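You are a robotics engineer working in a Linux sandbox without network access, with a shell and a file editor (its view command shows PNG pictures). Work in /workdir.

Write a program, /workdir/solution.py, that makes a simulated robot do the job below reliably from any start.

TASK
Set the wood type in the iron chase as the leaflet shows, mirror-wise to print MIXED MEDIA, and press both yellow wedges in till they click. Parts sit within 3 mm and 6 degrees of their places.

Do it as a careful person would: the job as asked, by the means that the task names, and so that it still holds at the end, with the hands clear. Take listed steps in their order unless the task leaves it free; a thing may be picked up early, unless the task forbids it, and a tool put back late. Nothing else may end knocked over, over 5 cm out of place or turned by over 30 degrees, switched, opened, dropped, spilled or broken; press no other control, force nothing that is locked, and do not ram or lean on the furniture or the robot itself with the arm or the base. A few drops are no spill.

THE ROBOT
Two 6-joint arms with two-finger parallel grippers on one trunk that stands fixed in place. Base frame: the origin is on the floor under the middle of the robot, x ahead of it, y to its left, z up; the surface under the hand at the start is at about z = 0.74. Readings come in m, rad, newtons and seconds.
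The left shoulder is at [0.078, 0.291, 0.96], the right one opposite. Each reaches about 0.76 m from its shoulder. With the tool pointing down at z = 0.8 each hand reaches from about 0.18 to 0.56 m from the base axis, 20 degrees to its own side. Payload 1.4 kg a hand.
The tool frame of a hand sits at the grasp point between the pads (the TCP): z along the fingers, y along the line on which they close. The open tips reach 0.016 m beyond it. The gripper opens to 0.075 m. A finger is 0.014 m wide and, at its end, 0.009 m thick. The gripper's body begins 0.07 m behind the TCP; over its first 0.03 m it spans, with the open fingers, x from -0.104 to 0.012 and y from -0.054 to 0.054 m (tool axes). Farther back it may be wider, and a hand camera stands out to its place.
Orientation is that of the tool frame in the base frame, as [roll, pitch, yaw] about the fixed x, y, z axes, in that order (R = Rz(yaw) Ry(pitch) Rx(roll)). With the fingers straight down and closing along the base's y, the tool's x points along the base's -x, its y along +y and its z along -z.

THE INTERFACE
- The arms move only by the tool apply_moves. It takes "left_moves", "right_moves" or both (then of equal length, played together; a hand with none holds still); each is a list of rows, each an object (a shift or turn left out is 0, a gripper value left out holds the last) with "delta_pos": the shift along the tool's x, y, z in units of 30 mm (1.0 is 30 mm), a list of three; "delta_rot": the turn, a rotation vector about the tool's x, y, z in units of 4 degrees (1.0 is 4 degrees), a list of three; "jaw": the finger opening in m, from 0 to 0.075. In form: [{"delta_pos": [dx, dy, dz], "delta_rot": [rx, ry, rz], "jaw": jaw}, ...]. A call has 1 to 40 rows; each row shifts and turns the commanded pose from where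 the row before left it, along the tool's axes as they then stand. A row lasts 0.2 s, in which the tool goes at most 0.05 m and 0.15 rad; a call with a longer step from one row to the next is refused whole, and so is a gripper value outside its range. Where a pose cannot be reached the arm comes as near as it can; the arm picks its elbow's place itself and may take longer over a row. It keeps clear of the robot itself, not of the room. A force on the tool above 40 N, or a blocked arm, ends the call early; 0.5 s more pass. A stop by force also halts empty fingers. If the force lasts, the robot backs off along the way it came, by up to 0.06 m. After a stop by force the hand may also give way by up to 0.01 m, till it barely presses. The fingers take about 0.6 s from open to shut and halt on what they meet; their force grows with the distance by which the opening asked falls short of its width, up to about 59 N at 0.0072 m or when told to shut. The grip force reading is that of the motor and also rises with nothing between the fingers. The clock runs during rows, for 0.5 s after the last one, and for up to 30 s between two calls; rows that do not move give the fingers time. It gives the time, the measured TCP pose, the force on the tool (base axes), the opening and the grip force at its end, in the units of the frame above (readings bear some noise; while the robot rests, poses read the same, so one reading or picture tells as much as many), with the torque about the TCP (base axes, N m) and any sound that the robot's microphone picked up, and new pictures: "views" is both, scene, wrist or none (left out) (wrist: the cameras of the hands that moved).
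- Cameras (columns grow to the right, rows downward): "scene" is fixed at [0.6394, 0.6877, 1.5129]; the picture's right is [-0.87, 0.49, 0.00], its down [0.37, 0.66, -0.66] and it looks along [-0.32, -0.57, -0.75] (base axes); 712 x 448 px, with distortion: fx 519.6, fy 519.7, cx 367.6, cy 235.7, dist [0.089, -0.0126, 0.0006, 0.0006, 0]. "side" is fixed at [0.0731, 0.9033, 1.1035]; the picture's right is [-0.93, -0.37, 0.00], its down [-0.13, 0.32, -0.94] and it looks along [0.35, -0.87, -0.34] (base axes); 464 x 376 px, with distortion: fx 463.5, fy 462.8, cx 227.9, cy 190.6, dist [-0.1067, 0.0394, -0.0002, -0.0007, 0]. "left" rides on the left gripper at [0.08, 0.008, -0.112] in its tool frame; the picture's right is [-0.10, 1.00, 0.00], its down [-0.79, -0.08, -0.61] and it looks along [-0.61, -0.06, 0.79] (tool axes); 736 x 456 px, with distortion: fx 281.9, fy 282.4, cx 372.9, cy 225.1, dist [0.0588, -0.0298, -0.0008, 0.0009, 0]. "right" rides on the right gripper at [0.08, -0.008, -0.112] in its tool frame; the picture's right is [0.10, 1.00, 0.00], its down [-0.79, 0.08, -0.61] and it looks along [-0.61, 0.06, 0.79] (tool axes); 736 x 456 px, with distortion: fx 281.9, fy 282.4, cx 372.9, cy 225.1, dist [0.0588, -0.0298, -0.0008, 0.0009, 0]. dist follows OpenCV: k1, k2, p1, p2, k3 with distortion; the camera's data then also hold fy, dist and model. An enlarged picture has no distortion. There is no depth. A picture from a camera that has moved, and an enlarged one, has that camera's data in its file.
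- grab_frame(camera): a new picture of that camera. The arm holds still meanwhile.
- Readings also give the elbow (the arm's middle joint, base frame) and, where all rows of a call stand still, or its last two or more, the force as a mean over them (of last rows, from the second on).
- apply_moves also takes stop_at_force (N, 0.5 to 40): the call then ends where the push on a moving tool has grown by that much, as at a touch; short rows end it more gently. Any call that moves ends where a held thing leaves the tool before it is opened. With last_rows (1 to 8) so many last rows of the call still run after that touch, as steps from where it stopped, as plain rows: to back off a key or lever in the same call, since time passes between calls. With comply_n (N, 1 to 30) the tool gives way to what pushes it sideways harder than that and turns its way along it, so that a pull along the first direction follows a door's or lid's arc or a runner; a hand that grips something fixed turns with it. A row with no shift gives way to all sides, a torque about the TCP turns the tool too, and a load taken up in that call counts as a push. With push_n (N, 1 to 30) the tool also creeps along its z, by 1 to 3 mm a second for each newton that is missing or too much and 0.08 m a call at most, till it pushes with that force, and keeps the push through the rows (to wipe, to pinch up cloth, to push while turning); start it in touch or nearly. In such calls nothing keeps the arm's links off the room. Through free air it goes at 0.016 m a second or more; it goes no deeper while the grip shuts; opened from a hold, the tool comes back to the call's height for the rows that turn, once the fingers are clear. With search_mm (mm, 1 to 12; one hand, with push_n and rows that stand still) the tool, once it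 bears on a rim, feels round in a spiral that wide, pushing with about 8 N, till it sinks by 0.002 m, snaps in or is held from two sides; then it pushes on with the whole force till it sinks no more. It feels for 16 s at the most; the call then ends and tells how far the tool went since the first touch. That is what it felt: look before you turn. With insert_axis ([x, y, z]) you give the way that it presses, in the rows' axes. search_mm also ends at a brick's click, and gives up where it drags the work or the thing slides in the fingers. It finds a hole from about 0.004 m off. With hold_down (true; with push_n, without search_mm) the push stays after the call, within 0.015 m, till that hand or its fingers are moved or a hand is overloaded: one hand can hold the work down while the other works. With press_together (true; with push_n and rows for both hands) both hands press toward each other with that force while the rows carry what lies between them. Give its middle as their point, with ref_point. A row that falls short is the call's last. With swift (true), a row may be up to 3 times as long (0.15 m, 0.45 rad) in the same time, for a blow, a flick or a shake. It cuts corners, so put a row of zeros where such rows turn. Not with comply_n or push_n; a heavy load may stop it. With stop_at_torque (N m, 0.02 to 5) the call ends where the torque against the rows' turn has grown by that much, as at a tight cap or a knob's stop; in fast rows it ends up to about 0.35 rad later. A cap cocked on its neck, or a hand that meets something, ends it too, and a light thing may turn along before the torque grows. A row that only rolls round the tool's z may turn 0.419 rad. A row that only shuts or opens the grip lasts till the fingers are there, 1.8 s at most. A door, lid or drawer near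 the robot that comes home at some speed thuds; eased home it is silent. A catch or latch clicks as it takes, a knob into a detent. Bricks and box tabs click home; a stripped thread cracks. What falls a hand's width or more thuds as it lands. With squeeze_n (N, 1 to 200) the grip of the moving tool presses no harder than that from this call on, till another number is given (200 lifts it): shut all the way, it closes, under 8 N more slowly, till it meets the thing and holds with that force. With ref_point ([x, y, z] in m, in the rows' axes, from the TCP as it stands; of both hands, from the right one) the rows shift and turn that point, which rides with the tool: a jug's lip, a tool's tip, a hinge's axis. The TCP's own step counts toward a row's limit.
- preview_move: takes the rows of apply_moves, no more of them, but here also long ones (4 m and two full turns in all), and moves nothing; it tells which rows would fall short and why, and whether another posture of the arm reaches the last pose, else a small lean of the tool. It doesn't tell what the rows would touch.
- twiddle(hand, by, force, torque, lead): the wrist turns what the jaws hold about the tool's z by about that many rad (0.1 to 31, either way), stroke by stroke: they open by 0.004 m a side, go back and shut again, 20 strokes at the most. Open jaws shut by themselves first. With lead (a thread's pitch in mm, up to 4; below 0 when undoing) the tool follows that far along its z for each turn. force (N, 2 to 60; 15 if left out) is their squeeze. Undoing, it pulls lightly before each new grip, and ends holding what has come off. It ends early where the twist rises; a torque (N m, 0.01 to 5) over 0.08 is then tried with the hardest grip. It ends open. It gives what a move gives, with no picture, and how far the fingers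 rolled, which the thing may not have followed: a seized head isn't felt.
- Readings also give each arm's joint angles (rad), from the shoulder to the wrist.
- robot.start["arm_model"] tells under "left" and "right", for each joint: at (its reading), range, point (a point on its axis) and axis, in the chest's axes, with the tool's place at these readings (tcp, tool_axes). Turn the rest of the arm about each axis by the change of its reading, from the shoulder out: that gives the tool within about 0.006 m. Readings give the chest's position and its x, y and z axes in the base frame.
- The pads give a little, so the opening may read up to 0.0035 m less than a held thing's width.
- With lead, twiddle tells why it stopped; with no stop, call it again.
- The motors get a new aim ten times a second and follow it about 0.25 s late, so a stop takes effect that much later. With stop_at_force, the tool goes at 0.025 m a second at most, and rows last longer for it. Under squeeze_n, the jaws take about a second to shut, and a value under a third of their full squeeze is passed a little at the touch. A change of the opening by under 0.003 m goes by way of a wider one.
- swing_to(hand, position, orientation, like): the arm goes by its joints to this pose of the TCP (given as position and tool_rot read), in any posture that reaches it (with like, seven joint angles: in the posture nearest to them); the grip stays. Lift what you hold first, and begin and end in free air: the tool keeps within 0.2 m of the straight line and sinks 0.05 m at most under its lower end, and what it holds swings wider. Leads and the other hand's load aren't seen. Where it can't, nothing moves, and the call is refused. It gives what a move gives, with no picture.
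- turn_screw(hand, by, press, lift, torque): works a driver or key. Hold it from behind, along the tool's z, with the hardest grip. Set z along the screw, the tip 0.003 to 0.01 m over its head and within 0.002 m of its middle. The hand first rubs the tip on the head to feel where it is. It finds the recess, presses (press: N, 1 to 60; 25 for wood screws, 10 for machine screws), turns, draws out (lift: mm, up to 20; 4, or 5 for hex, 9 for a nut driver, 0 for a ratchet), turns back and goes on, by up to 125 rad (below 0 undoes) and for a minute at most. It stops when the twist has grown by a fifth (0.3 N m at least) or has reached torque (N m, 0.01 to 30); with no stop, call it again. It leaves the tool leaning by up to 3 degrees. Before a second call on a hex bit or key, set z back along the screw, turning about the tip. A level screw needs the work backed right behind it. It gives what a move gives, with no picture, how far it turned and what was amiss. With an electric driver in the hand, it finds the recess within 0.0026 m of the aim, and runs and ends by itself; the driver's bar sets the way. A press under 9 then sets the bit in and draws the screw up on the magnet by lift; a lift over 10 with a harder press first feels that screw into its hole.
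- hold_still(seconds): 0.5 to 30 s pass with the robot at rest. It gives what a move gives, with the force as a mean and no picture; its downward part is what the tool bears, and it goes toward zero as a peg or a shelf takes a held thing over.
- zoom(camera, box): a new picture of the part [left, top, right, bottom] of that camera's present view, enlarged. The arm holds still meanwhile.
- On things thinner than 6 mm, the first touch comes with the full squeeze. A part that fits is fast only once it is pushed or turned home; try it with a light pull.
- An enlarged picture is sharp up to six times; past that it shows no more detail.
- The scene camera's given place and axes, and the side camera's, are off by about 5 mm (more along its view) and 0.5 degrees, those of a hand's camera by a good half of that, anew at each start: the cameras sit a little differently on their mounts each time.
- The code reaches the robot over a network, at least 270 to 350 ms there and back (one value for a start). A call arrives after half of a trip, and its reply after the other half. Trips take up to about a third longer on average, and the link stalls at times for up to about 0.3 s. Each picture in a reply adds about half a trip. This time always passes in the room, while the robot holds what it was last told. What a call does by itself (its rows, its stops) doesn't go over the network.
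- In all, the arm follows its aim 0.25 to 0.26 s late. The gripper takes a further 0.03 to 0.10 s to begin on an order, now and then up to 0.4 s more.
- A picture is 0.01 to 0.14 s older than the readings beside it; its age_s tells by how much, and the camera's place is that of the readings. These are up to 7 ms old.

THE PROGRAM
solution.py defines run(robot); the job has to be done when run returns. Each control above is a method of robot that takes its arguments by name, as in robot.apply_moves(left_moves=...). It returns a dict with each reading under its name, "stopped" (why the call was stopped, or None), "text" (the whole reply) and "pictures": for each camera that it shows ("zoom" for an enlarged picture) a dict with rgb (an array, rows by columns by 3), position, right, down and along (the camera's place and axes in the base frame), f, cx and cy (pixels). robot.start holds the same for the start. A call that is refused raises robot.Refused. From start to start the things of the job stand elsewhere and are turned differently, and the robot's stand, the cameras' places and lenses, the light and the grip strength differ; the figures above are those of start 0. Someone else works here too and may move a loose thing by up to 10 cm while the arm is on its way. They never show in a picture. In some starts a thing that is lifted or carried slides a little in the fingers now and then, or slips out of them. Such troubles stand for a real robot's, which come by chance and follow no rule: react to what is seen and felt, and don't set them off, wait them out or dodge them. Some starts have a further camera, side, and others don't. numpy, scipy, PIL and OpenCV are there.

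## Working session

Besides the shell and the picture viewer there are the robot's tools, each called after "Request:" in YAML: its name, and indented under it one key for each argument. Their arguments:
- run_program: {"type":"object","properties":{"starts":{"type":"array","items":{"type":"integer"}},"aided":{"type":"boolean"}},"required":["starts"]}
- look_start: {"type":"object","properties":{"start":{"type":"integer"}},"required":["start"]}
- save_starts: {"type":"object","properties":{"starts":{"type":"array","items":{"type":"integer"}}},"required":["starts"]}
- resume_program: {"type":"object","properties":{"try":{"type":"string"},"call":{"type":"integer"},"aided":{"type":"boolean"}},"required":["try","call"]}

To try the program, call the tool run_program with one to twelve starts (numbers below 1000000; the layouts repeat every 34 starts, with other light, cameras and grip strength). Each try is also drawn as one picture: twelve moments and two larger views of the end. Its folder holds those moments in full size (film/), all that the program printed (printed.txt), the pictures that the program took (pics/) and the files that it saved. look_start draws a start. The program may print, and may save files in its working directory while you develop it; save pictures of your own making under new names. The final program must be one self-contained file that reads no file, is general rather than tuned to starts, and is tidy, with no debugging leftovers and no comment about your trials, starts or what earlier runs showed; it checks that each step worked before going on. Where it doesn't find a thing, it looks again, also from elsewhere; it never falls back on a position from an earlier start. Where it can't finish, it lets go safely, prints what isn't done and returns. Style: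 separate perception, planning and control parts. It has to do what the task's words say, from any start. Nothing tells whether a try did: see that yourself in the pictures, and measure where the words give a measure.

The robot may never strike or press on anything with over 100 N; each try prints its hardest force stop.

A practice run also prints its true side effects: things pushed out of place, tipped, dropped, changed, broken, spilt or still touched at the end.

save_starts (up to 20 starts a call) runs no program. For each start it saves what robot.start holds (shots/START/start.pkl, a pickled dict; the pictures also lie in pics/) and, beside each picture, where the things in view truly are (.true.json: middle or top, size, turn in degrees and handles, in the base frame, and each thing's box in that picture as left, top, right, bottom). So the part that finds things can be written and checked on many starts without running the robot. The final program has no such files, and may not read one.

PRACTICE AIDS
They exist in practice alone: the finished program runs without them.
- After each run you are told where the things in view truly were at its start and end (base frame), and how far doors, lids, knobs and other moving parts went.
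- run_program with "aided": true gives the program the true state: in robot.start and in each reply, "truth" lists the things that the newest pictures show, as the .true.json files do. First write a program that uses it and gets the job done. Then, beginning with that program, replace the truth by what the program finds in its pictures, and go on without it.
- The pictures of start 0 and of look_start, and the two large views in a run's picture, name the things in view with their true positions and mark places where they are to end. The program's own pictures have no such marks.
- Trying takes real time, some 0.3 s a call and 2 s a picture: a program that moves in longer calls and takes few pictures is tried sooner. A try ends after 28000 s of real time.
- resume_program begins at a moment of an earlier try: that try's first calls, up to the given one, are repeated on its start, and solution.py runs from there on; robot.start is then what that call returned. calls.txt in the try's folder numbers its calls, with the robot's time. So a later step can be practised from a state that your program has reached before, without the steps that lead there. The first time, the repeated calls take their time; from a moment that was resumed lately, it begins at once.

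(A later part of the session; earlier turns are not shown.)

```bash
cd /workdir; cat src/f_kinematics.py src/g_calibration.py src/g_planning.py
```

```text
# ======================================================================================
# Planning: the arm's kinematics
# ======================================================================================

SHOULDER_AXIS, SHOULDER_OUT, SHOULDER_HEIGHT = (0.06, 0.30), 0.02, 0.96
UPPER_ARM, FOREARM, FOREARM_BEND = 0.264, np.hypot(0.245, 0.06), np.arctan2(0.06, 0.245)
WRIST_LINK, WRIST_TO_TOOL = 0.074, np.array([0.044, 0.0, 0.1663])
PITCH_LIMIT, ROLL_LIMIT = 1.515, 2.04
JOINT_DOUBT = np.array([1.0, 1.5, 1.5, 2.0, 2.0, 2.0]) * DEG
DOWN = np.diag([-1.0, 1.0, -1.0, 1.0])


@dataclass(eq=False)
class Linkage:
    """An arm as the planner sees it; offsets lead from the joints' readings to their true angles."""
    side: str
    offsets: np.ndarray


def shoulder(side):
    return np.array([SHOULDER_AXIS[0], SIDES[side] * SHOULDER_AXIS[1], SHOULDER_HEIGHT])


def forward(side, joints):
    """Tool pose for the joints: swivel, shoulder, elbow, and the wrist's pitch, yaw and roll."""
    swivel, upper, elbow, pitch, yaw, roll = joints
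    lower, tilt = upper + elbow - FOREARM_BEND, upper + elbow + pitch - np.pi
    out = SHOULDER_OUT + UPPER_ARM * np.sin(upper) + FOREARM * np.sin(lower) - WRIST_LINK * np.sin(tilt)
    up = UPPER_ARM * np.cos(upper) + FOREARM * np.cos(lower) - WRIST_LINK * np.cos(tilt)
    return (pose(shoulder(side)) @ turn(Z, swivel) @ shift(out, 0, up) @ turn(Y, tilt) @ turn(X, yaw)
            @ turn(Z, roll) @ DOWN @ pose(WRIST_TO_TOOL))


def solve(side, tools):
    """Joints for one tool pose or a stack of them, and by how much the arm could stretch further."""
    axes = tools[..., :3, :3]
    wrist = tools[..., :3, 3] - axes @ WRIST_TO_TOOL - shoulder(side)
    swivel = np.arctan2(wrist[..., 1], wrist[..., 0])
    cos, sin = np.cos(swivel)[..., None], np.sin(swivel)[..., None]
    outward = cos * axes[..., 0, :] + sin * axes[..., 1, :]
    sideways = cos * axes[..., 1, :] - sin * axes[..., 0, :]
    tilt = np.arctan2(-outward[..., 2], -axes[..., 2, 2])
    yaw = np.arcsin(np.clip(sideways[..., 2], -1, 1))
    roll = np.arctan2(-sideways[..., 0], sideways[..., 1])
    out = np.hypot(wrist[..., 0], wrist[..., 1]) - SHOULDER_OUT + WRIST_LINK * np.sin(tilt)
    up = wrist[..., 2] + WRIST_LINK * np.cos(tilt)
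    span = np.hypot(out, up)
    bend = np.arccos(np.clip((span ** 2 - UPPER_ARM ** 2 - FOREARM ** 2) / (2 * UPPER_ARM * FOREARM), -1, 1))
    upper = np.arctan2(out, up) - np.arctan2(FOREARM * np.sin(bend), UPPER_ARM + FOREARM * np.cos(bend))
    elbow = bend + FOREARM_BEND
    joints = np.stack([swivel, upper, elbow, tilt + np.pi - upper - elbow, yaw, roll], -1)
    return joints, UPPER_ARM + FOREARM - span


def jacobian(side, joints):
    """Shift and turn of the tool, in the base's axes, for each joint."""
    tool, columns = forward(side, joints), []
    for nudge in np.eye(6) * 1e-5:
        columns.append(difference(forward(side, joints + nudge), tool) / 1e-5)
    return np.array(columns).T


def difference(frame, other):
    """Shift and turn, in the base's axes, that lead from the other pose to this one."""
    return np.r_[frame[:3, 3] - other[:3, 3], rotation_vector(frame[:3, :3] @ other[:3, :3].T)]


def displaced(frame, change):
    return pose(frame[:3, 3] + change[:3], rotation(change[3:]) @ frame[:3, :3])


def upright(x, y, z, yaw=0.0, pitch=0.0):
    """The tool pointing down with the camera toward -x, then pitched toward +x and turned by yaw."""
    return shift(x, y, z) @ turn(Z, yaw) @ turn(Y, -pitch) @ DOWN


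def between(side, start, end, pace):
    """Poses that lead evenly by the joints from start to end, with the height changing evenly too."""
    first, last = solve(side, start)[0], solve(side, end)[0]
    sweep = jacobian(side, (first + last) / 2) @ (last - first)
    count = int(np.ceil(max(np.linalg.norm(sweep[:3]) / pace, np.linalg.norm(sweep[3:]) / min(0.11, 7 * pace), 1)))
    tools = []
    for part in np.arange(1, count + 1) / count:
        tools.append(forward(side, first + part * (last - first)))
        tools[-1][2, 3] = start[2, 3] + part * (end[2, 3] - start[2, 3])
    return tools


# ======================================================================================
# Perception: what the joints' readings are off by
# ======================================================================================

@dataclass
class Sighting:
    """The chase as a hand's camera saw it: the joints' readings, and the chase in the tool's frame."""
    side: str
    joints: np.ndarray
    chase: np.ndarray
    covariance: np.ndarray


def calibrate(sightings):
    """Offsets of each arm's joints, and the chase's pose, with which all sightings agree on a level chase."""
    first = forward(sightings[0].side, sightings[0].joints) @ sightings[0].chase
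    slack = np.linalg.inv(stiffness(2.0, 0.3))
    scales = [np.linalg.inv(np.linalg.cholesky(0.1 * seen.covariance + slack)) for seen in sightings]

    def unpack(values):
        return dict(zip(SIDES, values[:12].reshape(2, 6))), shift(*values[12:15]) @ turn(Z, values[15])

    def errors(values):
        offsets, frame = unpack(values)
        misses = [scale @ to_twist(inverse(forward(seen.side, seen.joints + offsets[seen.side]) @ seen.chase) @ frame)
                  for seen, scale in zip(sightings, scales)]
        return np.concatenate(misses + [values[:12] / np.tile(JOINT_DOUBT, 2), [(values[14] - MAT_TOP) / (1.5 * MM)]])

    return unpack(least_squares(errors, np.r_[np.zeros(12), first[:3, 3], heading(first)],
                                loss="soft_l1", f_scale=2.5, x_scale=0.01).x)


# ======================================================================================
# Planning: the room around the hand
# ======================================================================================

PLATFORM = (np.eye(4), np.array([-0.3, -0.45, 0.5]), np.array([0.166, 0.45, 0.862]))
HOVER, CARRY = 42 * MM, 46 * MM
PITCHES = np.arange(-35, 46, 5) * DEG


def clearance(tools, points, boxes):
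    """For each tool pose, the least distance between points that ride on the tool and the boxes."""
    least = np.full(len(tools), 0.05)
    placed = points @ tools[:, :3, :3].transpose(0, 2, 1) + tools[:, None, :3, 3]
    extent = np.linalg.norm(points, axis=1).max()
    for box in boxes:
        near = box_distance(box, tools[:, :3, 3]) < extent + 0.02
        if near.any():
            least[near] = np.minimum(least[near], box_distance(box, placed[near]).min(1))
    return least


def shortfall(margin, ample):
    """A cost that is nil with an ample margin, one with none left, and endless below that."""
    return np.where(margin < 0, np.inf, np.maximum(1 - margin / ample, 0) ** 2)


def reach_strain(arm, tools, slack=0.0):
    """What it costs to come this near to the limits of the joints; slack (0 to 1) uses up the reserves."""
    joints, stretch = solve(arm.side, tools)
    readings, reserve = np.abs(joints - arm.offsets), 1 - slack
    return (shortfall(stretch - 4 * MM - reserve * 6 * MM, 25 * MM)
            + shortfall(PITCH_LIMIT - readings[:, 3] - (1 + 2 * reserve) * DEG, 6 * DEG)
            + shortfall(ROLL_LIMIT - readings[:, 5] - (1.5 + 3 * reserve) * DEG, 8 * DEG))


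def strain(arm, tools, gap, world, boxes, slack=0.0):
    """The cost of each tool pose, for its reach and for the room around the hand."""
    cost = reach_strain(arm, tools, slack)
    within, points = np.isfinite(cost), hand_points(gap)
    tools, fingers, body = tools[within], points[:-FAR_POINTS], points[-FAR_POINTS:]
    lowest = (tools[:, 2, :3] @ body.T).min(1) + tools[:, 2, 3] - MAT_TOP
    cost[within] += (shortfall(clearance(tools, points, [PLATFORM]) - (1 - 2 * slack) * 4 * MM, 15 * MM)
                     + shortfall(clearance(tools, points, [world.table.stand]) - (1 - slack) * 5 * MM, 25 * MM)
                     + shortfall(lowest - 10 * MM, 15 * MM)
                     + shortfall(clearance(tools, body, boxes) - (1 - slack) * 3 * MM, 15 * MM)
                     + shortfall(clearance(tools, fingers, boxes) + slack * 2 * MM, 5 * MM))
    return cost


def drawn_back(arm, tool, back, height):
    return pose(unit(np.r_[shoulder(arm.side)[:2] - tool[:2, 3], 0]) * back + Z * height) @ tool


def route(arm, start, end, points, world, boxes):
    """Poses that lead to the end so that the points, which ride on the tool, keep clear of everything."""
    def cost(way):
        tools = np.array([tool for a, b in zip([start] + way, way) for tool in between(arm.side, a, b, 0.02)])
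        lowest = (tools[:, 2, :3] @ points.T).min(1) + tools[:, 2, 3] - MAT_TOP
        room = np.array([clearance(tools, points, [world.table.stand]) / (30 * MM), (lowest - 20 * MM) / (18 * MM),
                         clearance(tools, points, [PLATFORM]) / (15 * MM), clearance(tools, points, boxes) / (14 * MM)])
        return (np.maximum(1 - room, 0) ** 4).sum() * 20 + 0.1 * len(tools)

    ways = [[end]]
    for back, height in ((0, 0.03), (0.04, 0.02), (0.08, 0.05), (0, 0.08), (0.15, 0.1)):
        vias = np.array([drawn_back(arm, tool, back, height) for tool in (start, end)])
        vias = list(vias[np.isfinite(reach_strain(arm, vias, 1.0))])
        ways += [[via, end] for via in vias] + [vias + [end]]
    return min(ways, key=cost)


def easiest(arms, options, cost_of):
    """The arm and the option that cost least, or None if none is possible."""
    costs = np.array([cost_of(arm) for arm in arms])
    row, number = np.unravel_index(costs.argmin(), costs.shape)
    return (arms[row], options[number]) if np.isfinite(costs.min()) else None


def plan_poke(world, arms, points, boxes, yaws=(0, 90, 180, 270)):
    """An arm, and its tool's pose over the origin, with which the shut fingertips reach points of the chase."""
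    ways = list(itertools.product(np.array(yaws) * DEG, PITCHES))
    options = np.array([upright(0, 0, 0, yaw, pitch) @ pose(-FINGERTIP) for yaw, pitch in ways])
    tools = [world.chase @ pose(point) @ options for point in points]
    drawback = np.array([(pitch / (25 * DEG)) ** 2 for _, pitch in ways])
    return easiest(arms, options, lambda arm: drawback + reach_strain(arm, raised(tools[0], HOVER), 0.5)
                   + sum(strain(arm, tool, 0, world, boxes, 0.5) for tool in tools))


def viewpoint(world, arms, point, yaw):
    """An arm and a tool pose for a good look at a point of the table, if possible from this direction."""
    ways = np.array(list(itertools.product(np.arange(-80, 81, 20) * DEG, np.arange(0, 31, 10) * DEG, (0.017, 0.06))))
    options = np.array([upright(*point, MAT_TOP, way, pitch) @ shift(back, 0, -0.135) for way, pitch, back in ways])
    drawback = np.abs(ways - (yaw, 0, 0)) @ (1, 1.5, 8)
    return easiest(arms, options, lambda arm: drawback + strain(arm, options, WIDEST, world, [], -1.0)
                   - SIDES[arm.side] * point[1])


def lookouts(table, first):
    """Points from whose views the whole table is seen, starting at the first one and going on to the nearest."""
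    left = [apply(table.mat, (x, y, 0))[:2] for x in (-0.1, 0.09) for y in (-0.4, -0.2, 0, 0.2, 0.4)]
    points = [np.array(first)]
    while left:
        points.append(left.pop(int(np.argmin([np.linalg.norm(point - points[-1]) for point in left]))))
    return points


# ======================================================================================
# Planning: grips, and ways into the chase
# ======================================================================================

@dataclass
class Grip:
    """A tool pose in a part's frame, the width it grips, the opening it comes with, its drawback,
    and how far a slant lowers one of the open fingers."""
    tool: np.ndarray
    width: float
    opening: float
    cost: float = 0.0
    dip: float = 0.0

    def squared(self, kind):
        """The grip as it is once the part has turned square to the pads."""
        return Grip(inverse(squared_up(inverse(self.tool), kind)), self.width, self.opening)

    def suits_chase(self):
        """Whether the fingers come from above, on the part's front and back and near its middle."""
        return abs(self.tool[1, 1]) > 0.98 and self.tool[2, 2] < -0.6 and abs(apply(self.tool, FINGERTIP)[0]) < 20 * MM


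def grips_on(part, slants=(0,)):
    """Fingertip grips from above on a part as it lies; a slant leans the hand toward one of its fingers."""
    (stance, size), grips = part.stance(), []
    styles = [(0, 8, 4.5), (0, 6, 4.5)] + [(slant * DEG, 6 if slant else 8, 8) for slant in slants]
    for quarter in range(4):
        length, width = size[:2] if quarter % 2 == 0 else size[1::-1]
        offsets = (0, 14, -14, 40, -40, 70, -70) if length > 0.1 else (0, 4, -4)
        for pitch, offset, (slant, depth, room) in itertools.product(PITCHES, offsets, styles if width < 0.05 else []):
            sunk = (depth - 3 * abs(np.sin(pitch))) * MM + abs(np.sin(slant)) * width / 2
            tool = (stance @ turn(Z, quarter * np.pi / 2) @ shift(offset * MM, 0, size[2] - sunk) @ turn(X, slant)
                    @ upright(0, 0, 0, 0, pitch) @ pose(-FINGERTIP))
            drawback = ((pitch / (32 * DEG)) ** 2 + abs(slant) / (8 * DEG) + abs(offset) / (length / MM) * 2
                        + (16 - room - depth) / 9 + sum(mismatch(tool, old) < 20 * MM for old in part.failed_grips))
            opening = width + 2 * room * MM
            grips.append(Grip(tool, width, opening, drawback, abs(np.sin(slant)) * opening / 2))
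    return grips


def grip_costs(arm, frames, grips, world, boxes, slack=0.0):
    """The cost of taking (or leaving) a part with each grip (rows) at each of the poses (columns)."""
    costs = np.zeros((len(grips), len(frames)))
    for opening in {grip.opening for grip in grips}:
        rows = [number for number, grip in enumerate(grips) if grip.opening == opening]
        tools = (frames[None] @ np.array([grips[row].tool for row in rows])[:, None]).reshape(-1, 4, 4)
        cost = strain(arm, tools, opening, world, boxes, slack) + reach_strain(arm, raised(tools, CARRY), slack) / 2
        costs[rows] = cost.reshape(len(rows), -1)
    return costs


def taking_costs(arm, part, grips, world, slack):
    costs = grip_costs(arm, part.frame[None], grips, world, world.obstacles(part), slack)[:, 0]
    return costs + [grip.cost for grip in grips]


def way_in(world, place, grip_depth=0.0):
    """Poses of a part in the chase's frame: above its place, entered, and then feeling its way home.

    The part goes in a little off the corner, with the edge that leads held low where its lane is
    tight, slides up against wall and neighbour, levels out and settles on the floor.  A wedge
    first closes its row up from above the rim.  With a deep grip the way lies higher, so that the
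    fingertips pass over the rim and the bar.
    """
    width, depth, _ = place.kind.size
    level, back = place.frame, -7 - min(world.lag(place) / MM, 8)
    tilted = level @ about((0, depth / 2, 0), turn(X, -10 * DEG))
    if place.kind is BAR:
        level = shift(y=-17 * MM) @ level
        tilted = level @ about((width / 2, 0, 0), turn(Y, 4 * DEG))
        steps = [(-8, 0, 28, tilted), (-8, 0, 3, tilted), (7, 0, 3, tilted), (7, 0, 2, level), (4, 0, -4, level)]
    elif place.kind is WEDGE:
        steps = [(back, -1, 29, level), (back, -1, 15, level), (8, -1, 15, level), (-1, -6, 14, tilted),
                 (-1, -6, 6, tilted), (-1, 5, 5, tilted), (-1, 4, 4, level), (-1, -1, -5, level)]
    elif place.row == "near" or world.holder(BAR_PLACE):
        steps = [(back, -6, 29, tilted), (back, -6, 5, tilted), (back + 1, 5, 5, tilted), (-4, 4, 6, level),
                 (11, -1, 6, level), (11, -2, -4, level)]
    else:
        steps = [(back, -7, 29, level), (back, -7, 6, level), (-2, 3, 6, level), (11, 4, 6, level), (11, 6, -3, level)]
    lift = np.clip(grip_depth / MM - 9.5, 0, 3) * (place.kind is not BAR)
    return [shift(x * MM, y * MM, (z + lift * (z > 0)) * MM) @ frame for x, y, z, frame in steps]


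def setting_costs(arm, place, flip, grips, world, but, slack=0.0):
    """The cost of setting a part in its place with each grip; flip turns it, if it looks the same so."""
    way = world.chase @ np.array(way_in(world, place)) @ flip
    home = raised(way[-1] if place.kind is BAR else world.chase @ place.frame @ flip, 4 * MM)
    costs = np.full(len(grips), np.inf)
    rows = [number for number, grip in enumerate(grips) if grip.suits_chase()]
    if rows:
        tools = np.array([grips[row].tool for row in rows])
        costs[rows] = strain(arm, home @ tools, grips[rows[0]].width + 2 * MM, world, world.obstacles(but), slack)
        for frame in (*way[:-1], raised(way[0], 10 * MM)):
            costs[rows] += reach_strain(arm, frame @ tools, slack) / len(way)
    return costs


def tipped(part, grip):
    """A fallen part's pose over the origin once the hand has pitched it most of a quarter turn nearer
    to upright, so that it drops into that stance; None if this grip cannot do it."""
    lying = inverse(part.stance()[0])
    for axis in np.outer((1, -1), (lying @ grip.tool)[:3, 1]):
        way = turn(axis, 78 * DEG) @ lying
        if way[2, 2] > lying[2, 2] + 0.5 and (way @ grip.tool)[2, 2] < -np.cos(46 * DEG):
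            points = apply(way, part.kind.points())
            return shift(*-points.mean(0)[:2], -points[:, 2].min()) @ way
    return None


# ======================================================================================
# Planning: the next move of a part
# ======================================================================================

@dataclass
class Plan:
    """How one arm moves a part: into its place (with a flip), or else to a spot on the mat."""
    cost: float
    part: Part
    arm: Linkage = None
    grip: Grip = None
    flip: np.ndarray = None
    spot: np.ndarray = None


def free_spots(world, part, clear):
    """Level poses on the mat at which a part, in its present stance, would have this much room around it."""
    xs, ys = (np.arange(-half + 0.04, half - 0.035, 0.035) for half in world.table.half)
    frames = np.array([world.table.mat @ shift(x, y) @ turn(Z, angle * DEG)
                       for x in xs for y in ys for angle in range(0, 360, 20)])
    edge = np.c_[rectangle(*part.stance()[1][:2]), np.full(4, 10 * MM)]
    edge = np.vstack([edge + share * (np.roll(edge, 1, 0) - edge) for share in np.arange(0, 1, 0.25)])
    corners = edge @ frames[:, :3, :3].transpose(0, 2, 1) + frames[:, None, :3, 3]
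    frames = frames[world.table.inset(corners).min(1) > 15 * MM]
    frames = frames[clearance(frames, edge, world.obstacles(part)) > clear]
    return frames[np.linspace(0, len(frames) - 1, min(len(frames), 700)).astype(int)]


def cheapest(grips, costs, count):
    """A few cheap grips that differ from each other in their direction, with their costs."""
    chosen = []
    for number in np.argsort(costs):
        if np.isfinite(costs[number]) and len(chosen) < count and all(
                mismatch(grip.tool, grips[number].tool) > 13 * MM for grip, _ in chosen):
            chosen.append((grips[number], costs[number]))
    return chosen


def detour(world, part, spots):
    return 0.7 * sum(np.linalg.norm(spots[:, :2, 3] - frame[:2, 3], axis=1) for frame in (part.frame, world.chase))


def plan_setting(world, arms, part, place, slack):
    grips, plans = grips_on(part), []
    for arm in arms:
        taking = taking_costs(arm, part, grips, world, slack)
        for flip in flips_of(part.kind):
            costs = taking + setting_costs(arm, place, flip, grips, world, part, slack)
            plans.append(Plan(costs.min(), part, arm, grips[costs.argmin()], flip=flip))
    return min(plans, key=lambda plan: plan.cost)


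def tipping_grips(part):
    return [grip for grip in grips_on(part) if tipped(part, grip) is not None]


def plan_righting(world, arms, part, slack):
    spots, grips, best = free_spots(world, part, 26 * MM), tipping_grips(part), Plan(np.inf, part)
    for arm in arms if grips and len(spots) else []:
        for grip, cost in cheapest(grips, taking_costs(arm, part, grips, world, slack), 2):
            frames = spots @ tipped(part, grip)
            costs = grip_costs(arm, frames, [grip], world, world.obstacles(part))[0] + detour(world, part, frames)
            if cost + costs.min() < best.cost:
                best = Plan(cost + costs.min(), part, arm, grip, spot=frames[costs.argmin()])
    return best


def later_grips(world, arms, part, place, slack):
    """The (arm, grip, cost) choices by which a part could be righted or set from a handy spot."""
    grips = tipping_grips(part) if part.has_fallen() else grips_on(part)
    drawback, choices = np.array([grip.cost for grip in grips]), []
    for arm, flip in itertools.product(arms, flips_of(part.kind)):
        costs = setting_costs(arm, place, flip, grips, world, part, slack) if place else 0.0
        choices += [(arm, grip, cost) for grip, cost in cheapest(grips, costs + drawback, 2)]
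    return choices


def plan_staging(world, arms, part, place, slack):
    """The best way to move a part to a free spot from which one of the arms can go on with it."""
    boxes, best = world.obstacles(part), Plan(np.inf, part)
    spots = free_spots(world, part, (26 - 12 * slack) * MM) @ inverse(part.stance()[0])
    onward = np.full(len(spots), np.inf)
    for arm, grip, cost in later_grips(world, arms, part, place, slack) if len(spots) else []:
        onward = np.minimum(onward, cost + grip_costs(arm, spots, [grip], world, boxes)[0])
    spots, onward = spots[np.isfinite(onward)], onward[np.isfinite(onward)]
    grips = grips_on(part, (0, 10, -10, 20, -20) if slack else (0,))
    for arm in arms if len(spots) else []:
        for grip, cost in cheapest(grips, taking_costs(arm, part, grips, world, slack), 4):
            leaving = grip_costs(arm, spots, [grip.squared(part.kind)], world, boxes)[0]
            costs = cost + leaving + onward + detour(world, part, spots)
            if costs.min() < best.cost:
                best = Plan(costs.min(), part, arm, grip, spot=spots[costs.argmin()])
    return best


def plan_part(world, arms, part, place, slack):
    """The best next move for a part on its way to a place, or, with no place, merely out of the way."""
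    direct = Plan(np.inf, part)
    if part.has_fallen():
        direct, place = plan_righting(world, arms, part, slack), None
    elif place:
        direct = plan_setting(world, arms, part, place, slack)
    if direct.cost < (np.inf if part.has_fallen() else 1.5):
        return direct
    staged = plan_staging(world, arms, part, place, slack)
    staged.cost += 1.2
    return min(direct, staged, key=lambda plan: plan.cost)


def plan_move(world, arms, place):
    """The next move toward filling a place; fallen parts and parts in the way are dealt with first."""
    follower, inside = world.neighbour(place, 1), world.inside()
    urgent = [follower] if follower else [part for part in world.loose() if part in inside or part.has_fallen()]
    for parts in (urgent, [] if follower else [part for part in world.loose() if part.kind is place.kind]):
        for slack in (0.0, 0.5, 1.0):
            plans = [plan_part(world, arms, part, place if part.kind is place.kind else None, slack) for part in parts]
            if any(np.isfinite(plan.cost) for plan in plans):
                return min(plans, key=lambda plan: plan.cost)
    return None


def nearest_spot(world, arm, part, grip):
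    """A free spot near a part in the hand at which the arm can leave it, or None."""
    spots = free_spots(world, part, 12 * MM) @ inverse(part.stance()[0])
    for slack in (0.3, 1.0) if len(spots) else ():
        costs = grip_costs(arm, spots, [grip], world, world.obstacles(part), slack)[0] + 4 * detour(world, part, spots)
        if np.isfinite(costs.min()):
            return spots[costs.argmin()]
    return None
```

```bash
cd /workdir; cat src/h_arm.py src/i_job.py
```

```text
# ======================================================================================
# Control: one arm
# ======================================================================================

FAST, GENTLE = 0.036, 0.005
SHIFT_UNIT, TURN_UNIT, MOST_ROWS = 0.03, 4 * DEG, 40
JOINT_STOPS = np.array([np.inf, np.inf, np.inf, PITCH_LIMIT, np.inf, ROLL_LIMIT])
CLOSE_UP = [140, 0, 600, 285]


class JointPlay:
    """Learns how far each joint trails its aim: a steady sag plus friction against the motion."""

    def __init__(self):
        self.state = np.c_[np.zeros(6), np.array([0.3, 0.8, 0.35, 0.35, 0.42, 0.37]) * DEG]
        self.noise = np.array([0.08, 0.15, 0.22, 0.18, 0.12, 0.1]) * DEG
        self.covariance = np.array([np.diag([0.2, 0.1]) ** 2 * DEG ** 2] * 6)

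    def lead(self, motion):
        return self.state[:, 0] + self.state[:, 1] * np.tanh(motion / (0.06 * DEG))

    def doubt(self, angle):
        self.covariance[:, 0, 0] += angle ** 2

    def learn(self, lag, motion):
        for joint in np.flatnonzero(np.abs(motion) > 0.15 * DEG):
            row = np.array([1.0, np.sign(motion[joint])])
            surprise = lag[joint] - row @ self.state[joint]
            if abs(surprise) > 1.2 * DEG:
                self.covariance[joint, 0, 0] += surprise ** 2
            spread = self.covariance[joint] @ row
            gain = spread / (row @ spread + self.noise[joint] ** 2)
            self.state[joint] += gain * surprise
            self.covariance[joint] -= np.outer(gain, spread)
        self.doubt(0.03 * DEG)


class Arm(Linkage):
    """An arm with its gripper and camera; clicks counts those heard during its calls."""

    def __init__(self, robot, side):
        super().__init__(side, np.zeros(6))
        self.robot, self.clicks = robot, 0
        self.take(robot.start)
        self.play, self.aim = JointPlay(), self.read
        mount = find_mount(robot.start["pictures"][side], side, self.gap)
        self.mount = mount.frame if mount.score > 0.6 else nominal_mount(side)
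        self.told_mount = inverse(self.read) @ Picture(robot.start["pictures"][side]).camera

    def take(self, reply):
        """Takes over the readings of a reply."""
        angles = reply[f"{self.side}_tool_rot"]
        self.read = pose(reply[f"{self.side}_position"], Rotation.from_euler("xyz", angles).as_matrix())
        self.gap = reply[f"{self.side}_finger_gap"]

    def call(self, control, **arguments):
        reply = getattr(self.robot, control)(**arguments)
        self.clicks += any(sound in str(reply.get("heard")) for sound in ("snap", "click"))
        return reply

    def read_joints(self):
        return solve(self.side, self.read)[0]

    def tool(self):
        return forward(self.side, self.read_joints() + self.offsets)

    def look(self, box=CLOSE_UP):
        """A new picture of the hand's camera: the box enlarged, or without one the whole view."""
        if box is None:
            picture = Picture(self.call("grab_frame", camera=self.side)["pictures"][self.side])
        else:
            picture = Picture(self.call("zoom", camera=self.side, box=list(box))["pictures"]["zoom"])
        self.read = picture.camera @ inverse(self.told_mount)
        picture.camera = self.tool() @ self.mount
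        picture.hide([apply(self.tool(), hull) for hull in hand_hulls(self.gap)])
        return picture

    def sighting(self, fit):
        """A list with the sighting of the chase that a good fit in the newest picture stands for, else an empty one."""
        if fit.score < 0.78 or fit.share < 0.45:
            return []
        return [Sighting(self.side, self.read_joints(), inverse(self.tool()) @ fit.frame, fit.covariance)]

    def send(self, aims, jaw=None):
        """Leads the commanded pose through the aims; False if the arm was stopped or held back."""
        rows = []
        for aim in aims:
            twist = to_twist(inverse(self.aim) @ aim)
            count = int(np.ceil(max(np.linalg.norm(twist[:3]) / 0.048, np.linalg.norm(twist[3:]) / 0.145, 1)))
            for left in range(count, 0, -1):
                step = to_twist(inverse(self.aim) @ aim) / left
                self.aim = self.aim @ from_twist(step)
                rows.append({"delta_pos": (step[:3] / SHIFT_UNIT).tolist(),
                             "delta_rot": (step[3:] / TURN_UNIT).tolist()})
        if jaw is not None:
            rows[0]["jaw"] = float(np.clip(jaw, 0, WIDEST))
        for first in range(0, len(rows), MOST_ROWS):
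            reply = self.call("apply_moves", **{f"{self.side}_moves": rows[first:first + MOST_ROWS]})
            self.take(reply)
            if reply["stopped"] or "out of reach" in reply["text"] or "would meet" in reply["text"]:
                self.aim = self.read
                self.play.doubt(DEG)
                return False
        return True

    def aim_for(self, joints, motion):
        return forward(self.side, np.clip(joints + self.play.lead(motion), -JOINT_STOPS, JOINT_STOPS))

    def follow(self, tools, pace=FAST, touching=False, jaw=None):
        """Moves the tool through the poses, each joint led by as much as it is known to trail."""
        start = joints = self.read_joints()
        aims = []
        for tool in tools:
            steps = between(self.side, forward(self.side, joints + self.offsets), tool, pace)
            for number, step in enumerate(solve(self.side, np.array(steps))[0] - self.offsets):
                motion = (step - joints) * len(steps)
                aims += [self.aim_for(angles, motion) for angles in ([step] if number else [joints, step])]
                joints = step
        done = self.send(aims, jaw)
        moved = np.abs(self.read_joints() - start)
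        self.play.doubt(0.15 * DEG * min(1, moved.max() / 0.3))
        if done and not touching:
            self.play.learn(solve(self.side, self.aim)[0] - self.read_joints(), motion * (moved > 0.12 * DEG))
        return done

    def settle(self, tool, within, pace=2 * GENTLE):
        """Moves to a pose in free air until the readings agree with it.

        If the tool stays above the pose, it has met something, and its lag teaches nothing.
        """
        learnt = copy.deepcopy(self.play)
        for _ in range(4):
            self.follow([tool], pace)
            if self.miss(tool) < within:
                return
        if self.tool()[2, 3] - tool[2, 3] > 3.5 * MM:
            self.play = learnt
        self.play.doubt(0.3 * DEG)

    def miss(self, tool):
        return mismatch(self.tool(), tool)

    def set_jaw(self, jaw, pressing=False):
        """Opens or shuts the fingers, with the arm resting where it is or else pressing on."""
        self.send([self.aim if pressing else self.aim_for(self.read_joints(), np.zeros(6))] * 3, jaw)
        return self.gap


# ======================================================================================
# Control: the job
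# ======================================================================================

SURVEY = ((0.27, 0.40, 0.99, 5), (0.30, 0.10, 0.98, -10), (0.36, 0.22, 0.95, -25), (0.30, 0.0, 0.95, -30))
TILES, WIDE_VIEW = ([20, 0, 400, 236], [336, 0, 716, 236]), [70, 0, 666, 369]
SQUEEZE, LET_GO = 9 * MM, 14 * MM
PATIENCE = 24


class Setback(Exception):
    """A step has gone wrong in a way that a new look and a new plan may mend."""


class Stuck(Exception):
    """The job cannot be carried on."""


def survey_pose(side, number):
    x, y, z, yaw = SURVEY[number]
    return upright(x, SIDES[side] * y, z, SIDES[side] * yaw * DEG)


def view_for(kind):
    return WIDE_VIEW if kind is BAR else CLOSE_UP


@dataclass
class Load:
    """A part in a hand: the width that the fingers hold, its pose in the tool's frame, and the tool's pose at taking."""
    arm: Arm
    part: Part
    width: float
    hold: np.ndarray
    origin: np.ndarray

    def tool_for(self, frame):
        return frame @ inverse(self.hold)

    def grip(self):
        return Grip(inverse(self.hold), self.width, self.width + LET_GO)

    def depth(self):
        """How far the fingertips reach down the sides of the upright part."""
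        return self.part.kind.size[2] - apply(inverse(self.hold), hand_points(0)[:4])[:, 2].min()

    def points(self):
        """Points of the part in the tool's frame, lowered by as much as it may droop."""
        points = apply(self.hold, self.part.kind.points())
        return points + 0.2 * np.abs(points[:, :1]) * Z


class Typesetter:
    def __init__(self, robot):
        self.arms = [Arm(robot, side) for side in SIDES]
        self.world, self.load, self.clicked = None, None, set()
        self.last_seen, self.sought_in_vain = np.array([0.4, 0.0]), Counter()

    # ---- getting about ----

    def make_way_for(self, arm):
        for other in self.arms:
            if other is not arm:
                self.park(other)

    def park(self, arm):
        if arm.miss(survey_pose(arm.side, 0)) > 0.04:
            self.travel(arm, survey_pose(arm.side, 0))

    def travel(self, arm, tool, jaw=None):
        points, load = hand_points(max(arm.gap, jaw or 0)), self.load
        if load:
            points = np.vstack([points, load.points()])
        for _ in range(3):
            arm.follow(route(arm, arm.tool(), tool, points, self.world, self.world.obstacles(load and load.part)), jaw=jaw)
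            self.feel_load()
            if arm.miss(tool) < 15 * MM:
                return
            self.rise(arm, 20 * MM)
        raise Setback("the arm does not get where it should")

    def rise(self, arm, height=HOVER):
        arm.follow([raised(arm.tool(), height)], 3 * GENTLE, touching=True)

    # ---- looking ----

    def survey(self):
        """Calibrates both arms on the chase, from afar and then from close by, and takes stock of the table."""
        shots, sightings = [], []
        for arm in self.arms:
            arm.follow([survey_pose(arm.side, 0)])
        for arm in self.arms:
            for number in range(len(SURVEY)):
                if number < 2 or not any(seen.side == arm.side for seen in sightings):
                    arm.follow([survey_pose(arm.side, number)])
                    pictures = [arm.look(box) for box in (None, *TILES)]
                    shots.append((arm, arm.read_joints(), pictures))
                    sightings += arm.sighting(find_chase(pictures[0], EVERYWHERE))
            arm.follow([survey_pose(arm.side, 0)])
        if not sightings:
            raise Stuck("the chase is nowhere to be seen")
        self.adjust(shots, sightings)
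        for arm in self.arms:
            found = plan_poke(self.world, [arm], [25 * MM * Z], [], (0, 180))
            if found:
                self.make_way_for(arm)
                self.travel(arm, self.world.chase @ shift(z=50 * MM) @ found[1])
                sightings += 3 * arm.sighting(self.world.fit_chase(arm.look(WIDE_VIEW), radius=20 * MM))
        self.adjust(shots, sightings)
        for _, _, (_, *tiles) in shots:
            for picture in tiles:
                self.world.scan(picture)

    def adjust(self, shots, sightings):
        """Sets the arms' offsets by the sightings, and builds the world anew from the (arm, joints, pictures) shots."""
        offsets, frame = calibrate(sightings)
        for arm, joints, pictures in shots:
            arm.offsets = offsets[arm.side]
            for picture in pictures:
                picture.camera = forward(arm.side, joints + arm.offsets) @ arm.mount
        self.world = World(Table([pictures[0] for _, _, pictures in shots]), frame)

    def look_at(self, point, yaw=0.0, box=CLOSE_UP):
        """A picture of the table around the point, or None if no arm can take one."""
        found = viewpoint(self.world, self.arms, point, yaw)
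        if not found:
            return None
        arm, tool = found
        self.make_way_for(arm)
        self.travel(arm, tool, WIDEST)
        return arm.look(box)

    def search(self, needed):
        """Looks over the table for the missing parts, and from other sides too while the needed kind is not found."""
        world = self.world
        for yaw in (0, 60 * DEG, -60 * DEG):
            for point in lookouts(world.table, self.last_seen):
                picture = world.missing() and self.look_at(point, yaw)
                if picture:
                    world.observe(picture)
                    world.scan_fallen(picture)
            if needed not in world.missing() or any(part.kind is needed for part in world.loose()):
                self.sought_in_vain = world.missing()
                return
        raise Stuck(f"no {needed.name} is to be seen")

    def find_chase_again(self, arm, picture):
        """Tracks the chase in the picture, or else from higher up."""
        held = self.load and self.load.part
        if not self.world.track_chase(picture, held):
            self.rise(arm, 0.06)
            if not any(self.world.track_chase(arm.look(box), held) for box in (WIDE_VIEW, None)):
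                raise Setback("the chase is not where it was")

    def confirm(self, arm, part, afresh=False):
        """Measures a part from close by, afresh also its kind and its neighbours; gives how far off it was."""
        world, picture, expected = self.world, arm.look(view_for(part.kind)), part.frame
        self.last_seen, part.quality = part.middle()[:2], 0.0
        if world.beside_chase(part.middle()) < 0.04:
            world.track_chase(picture)
        if afresh:
            world.review(picture, [other for other in world.loose()
                                   if other is not part and distance(other.frame, part.frame) < 0.12])
            if not world.recognise(picture, part):
                raise Setback(f"what seemed a {part.kind.name} is something else")
        if not world.review(picture, [part]):
            world.forget(part)
            world.scan(picture)
            raise Setback(f"the {part.kind.name} is not where it was")
        return mismatch(expected, part.frame)

    def proofread(self):
        """Looks over both halves of the chase."""
        for x in (0.045, -0.045):
            picture = self.look_at(apply(self.world.chase, (x, 0, 0))[:2])
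            if picture:
                self.world.observe(picture)

    # ---- holding ----

    def feel_load(self):
        """Notices by the fingers' opening when the part in the hand has been lost."""
        load = self.load
        if load and load.arm.gap < load.width - 5.5 * MM:
            self.last_seen, self.load = load.arm.tool()[:2, 3], None
            self.world.forget(load.part)
            self.rise(load.arm, 25 * MM)
            raise Setback(f"the {load.part.kind.name} has slipped from the fingers")

    def see_load(self):
        """Measures how the part sits in the fingers, and gives the picture."""
        load = self.load
        picture = load.arm.look(view_for(load.part.kind))
        fit = fit_held(picture, load.part.kind, load.arm.tool(), load.hold, self.world.blockers(load.part))
        if fit.score > 0.55:
            load.hold = inverse(load.arm.tool()) @ fit.frame
        load.part.frame = load.arm.tool() @ load.hold
        return picture

    def take(self, plan):
        arm, part, grip = plan.arm, plan.part, plan.grip
        self.make_way_for(arm)
        self.travel(arm, raised(part.frame @ grip.tool, HOVER), grip.opening)
        moved = self.confirm(arm, part, afresh=True)
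        if moved > 14 * MM or np.isinf(taking_costs(arm, part, [grip], self.world, 1.3)[0]):
            raise Setback(f"the {part.kind.name} lies otherwise than thought")
        part.failed_grips.append(grip.tool)
        try:
            self.close_on(arm, part, grip)
        except Setback:
            arm.set_jaw(grip.opening)
            self.rise(arm)
            raise
        hold = squared_up(inverse(arm.tool()) @ part.frame, part.kind)
        self.load, part.place = Load(arm, part, grip.width, hold, arm.tool()), None
        self.rise(arm, CARRY)
        self.feel_load()
        self.see_load()

    def close_on(self, arm, part, grip):
        """Brings the fingers around a part and shuts them; with a slant, the lower one may rest on the mat."""
        arm.settle(raised(part.frame @ grip.tool, 16 * MM + grip.dip), 4 * MM)
        if self.confirm(arm, part) > 8 * MM:
            raise Setback(f"the {part.kind.name} lies otherwise than thought")
        tool = part.frame @ grip.tool
        arm.settle(raised(tool, 1.5 * grip.dip), 2 * MM, GENTLE)
        if grip.dip:
            arm.follow([raised(tool, -2 * MM)], GENTLE, touching=True)
        height = arm.tool()[2, 3] - tool[2, 3]
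        if arm.miss(raised(tool, height)) > 5 * MM or not -5 * MM < height < 4 * MM + grip.dip:
            raise Setback(f"the fingers do not get around the {part.kind.name}")
        if abs(arm.set_jaw(grip.width - SQUEEZE, pressing=grip.dip > 0) - grip.width + 1.5 * MM) > 3 * MM:
            raise Setback(f"the fingers have missed the {part.kind.name}")

    def let_go(self):
        load = self.load
        load.part.frame, load.part.quality, self.load = load.arm.tool() @ load.hold, 0.0, None
        self.last_seen = load.part.middle()[:2]
        load.arm.set_jaw(load.width + LET_GO)
        self.rise(load.arm)

    def put_down(self, spot):
        load, part = self.load, self.load.part
        self.travel(load.arm, raised(load.tool_for(spot), CARRY))
        self.see_load()
        load.arm.follow([raised(load.tool_for(spot), 12 * MM)], 2 * GENTLE)
        load.arm.follow([raised(load.tool_for(spot), -5 * MM)], GENTLE, touching=True)
        self.feel_load()
        self.let_go()
        stance = part.frame @ part.stance()[0]
        part.frame = raised(levelled(stance), MAT_TOP - stance[2, 3]) @ inverse(part.stance()[0])
        self.confirm(load.arm, part)

    def unload(self):
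        """Puts the part in the hand down on a free spot nearby, or else where it came from."""
        load = self.load
        load.part.frame = load.arm.tool() @ load.hold
        spot = nearest_spot(self.world, load.arm, load.part, load.grip())
        self.put_down(load.origin @ load.hold if spot is None else spot)

    def line_up(self, place, flip, planned):
        """Brings the part in the hand over its place, by sight."""
        load, world = self.load, self.world
        for _ in range(4):
            self.find_chase_again(load.arm, self.see_load())
            if mismatch(load.grip().tool, planned.tool) > 5 * MM and np.isinf(
                    setting_costs(load.arm, place, flip, [load.grip()], world, load.part, 1.3)[0]):
                raise Setback(f"the {load.part.kind.name} has shifted in the fingers")
            tool = load.tool_for(world.chase @ way_in(world, place, load.depth())[0] @ flip)
            seen_from = load.arm.miss(tool)
            if seen_from > 30 * MM:
                self.travel(load.arm, raised(tool, 12 * MM))
            elif seen_from > 2 * MM:
                load.arm.settle(tool, 2 * MM)
            self.feel_load()
            if seen_from < 20 * MM and load.arm.miss(tool) < 3.5 * MM:
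                return
        raise Setback(f"the {load.part.kind.name} cannot be lined up with its place")

    def set_in(self, place, flip, planned):
        load, world, clicks = self.load, self.world, self.load.arm.clicks

        def tools():
            return [load.tool_for(world.chase @ frame @ flip) for frame in way_in(world, place, load.depth())]

        self.travel(load.arm, raised(tools()[0], 12 * MM))
        for _ in range(2):
            self.line_up(place, flip, planned)
            load.arm.follow(tools()[1:], GENTLE, touching=True)
            self.feel_load()
            world.track_chase(self.see_load(), load.part)
            if place.kind is WEDGE and load.arm.clicks > clicks:
                self.clicked.add(place)
            if place in self.clicked or world.is_seated(load.part, place, 8.5 * MM):
                break
            load.arm.follow([raised(load.arm.tool(), 15 * MM), tools()[0]], 2 * GENTLE, touching=True)
        else:
            raise Setback(f"the {load.part.kind.name} does not go in")
        self.let_go()
        load.part.place = place
        self.inspect(load.arm, load.part)

    def inspect(self, arm, part):
        """Checks that a part which has just been handled sits in its place, and the type around it too."""
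        place, picture = part.place, arm.look(view_for(part.kind))
        self.find_chase_again(arm, picture)
        part.quality = 0.0
        self.world.review_type(picture)
        if not self.world.holder(place):
            raise Setback(f"the {part.kind.name} does not sit right")

    # ---- pushing ----

    def poise(self, points, boxes):
        """Brings shut fingertips over the first of some points of the chase; gives the arm and a tool pose for each."""
        found = plan_poke(self.world, self.arms, points, boxes)
        if not found:
            raise Stuck("no hand reaches into the chase")
        arm, way = found
        over = shift(*points[0][:2], 42 * MM) @ way
        self.make_way_for(arm)
        self.travel(arm, raised(self.world.chase @ over, 20 * MM), 0.0)
        if arm.gap > 3 * MM and arm.set_jaw(0.0) > 3 * MM:
            raise Stuck("the fingers do not shut")
        for _ in range(2):
            self.find_chase_again(arm, arm.look(WIDE_VIEW))
            arm.settle(self.world.chase @ over, 2 * MM)
        return arm, [self.world.chase @ pose(point) @ way for point in points]

    def push_bar(self, bar):
        """Pushes the bar up against the far row."""
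        lying = inverse(self.world.chase) @ bar.frame
        start = (lying[1, 3] - BAR.size[1] / 2 - BED_HALF[1]) / 2
        points = [np.array([0, y, BED_FLOOR + 5 * MM]) for y in (start, bar.place.frame[1, 3] - 17 * MM)]
        arm, (down, near) = self.poise(points, self.world.obstacles(bar))
        arm.follow([down, pose(self.world.chase[:3, 1] * 14 * MM) @ near], GENTLE, touching=True)
        arm.follow([down, raised(down, 0.055)], 2 * GENTLE, touching=True)
        arm.set_jaw(WIDEST)
        bar.frame = self.world.chase @ bar.place.frame
        self.inspect(arm, bar)

    def press(self, wedge):
        """Presses a wedge down, harder and harder, until it clicks."""
        top = apply(inverse(self.world.chase) @ wedge.frame, WEDGE.size * Z) - 1.5 * MM * X
        arm, (touch,) = self.poise([top], chase_boxes(self.world.chase))
        clicks = arm.clicks
        for depth in (12, 22, 35, 50):
            if arm.clicks == clicks:
                arm.follow([raised(touch, -depth * MM)], GENTLE, touching=True)
        arm.follow([raised(touch, HOVER)], 3 * GENTLE, touching=True)
        if arm.clicks > clicks:
            self.clicked.add(wedge.place)
        arm.set_jaw(WIDEST)
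        self.inspect(arm, wedge)

    # ---- the whole job ----

    def is_done(self, place):
        part = self.world and self.world.holder(place)
        if part and place.kind is BAR:
            beside = sum(other.row == "near" and bool(self.world.holder(other)) for other in PLACES)
            return beside > 2 or self.world.bar_gap(part) < (4 if beside else 2) * MM
        return bool(part) and (place.kind is not WEDGE or place in self.clicked)

    def advance(self, place):
        """One step toward getting a place done."""
        world, part = self.world, self.world.holder(place)
        if part:
            return self.push_bar(part) if place.kind is BAR else self.press(part)
        if any(locked.row == place.row for locked in self.clicked if locked is not place):
            raise Stuck(f"the {place.kind.name} is amiss in a row that is locked")
        if world.missing() - self.sought_in_vain or not any(other.kind is place.kind for other in world.loose()):
            return self.search(place.kind)
        plan = plan_move(world, self.arms, place)
        if plan is None:
            raise Stuck(f"the {place.kind.name} is out of reach")
        self.take(plan)
        if plan.spot is None:
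            self.set_in(place, plan.flip, plan.grip)
        else:
            self.put_down(plan.spot)
        plan.part.failed_grips.pop()

    def complete(self, places):
        """Works at the places, in their order, until a last look finds them all done."""
        most, patience = 0, PATIENCE
        while patience:
            due = [place for place in places if not self.is_done(place)]
            try:
                if self.load:
                    self.unload()
                elif due:
                    self.advance(due[0])
                else:
                    self.proofread()
                    if all(map(self.is_done, places)):
                        return
            except Setback as setback:
                print(f"Setback: {setback}.")
            done = sum(map(self.is_done, places))
            most, patience = (done, PATIENCE) if done > most else (most, patience - 1)
        raise Stuck("the work makes no headway")

    def withdraw(self):
        """Empties the hands and takes them away from the work."""
        for _ in range(3):
            with suppress(Setback):
                if self.load:
                    self.unload()
        for arm in self.arms if self.world else []:
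            with suppress(Setback):
                self.park(arm)

    def work(self):
        try:
            self.survey()
            self.complete([place for place in PLACES if place.kind is not WEDGE])
            self.complete(PLACES)
        except (Setback, Stuck) as reason:
            undone = ", ".join(f"{place.kind.name} ({place.row} row)" for place in PLACES if not self.is_done(place))
            print(f"Stopped, since {reason}. Not done: {undone}.")
        self.withdraw()


def run(robot):
    Typesetter(robot).work()
```

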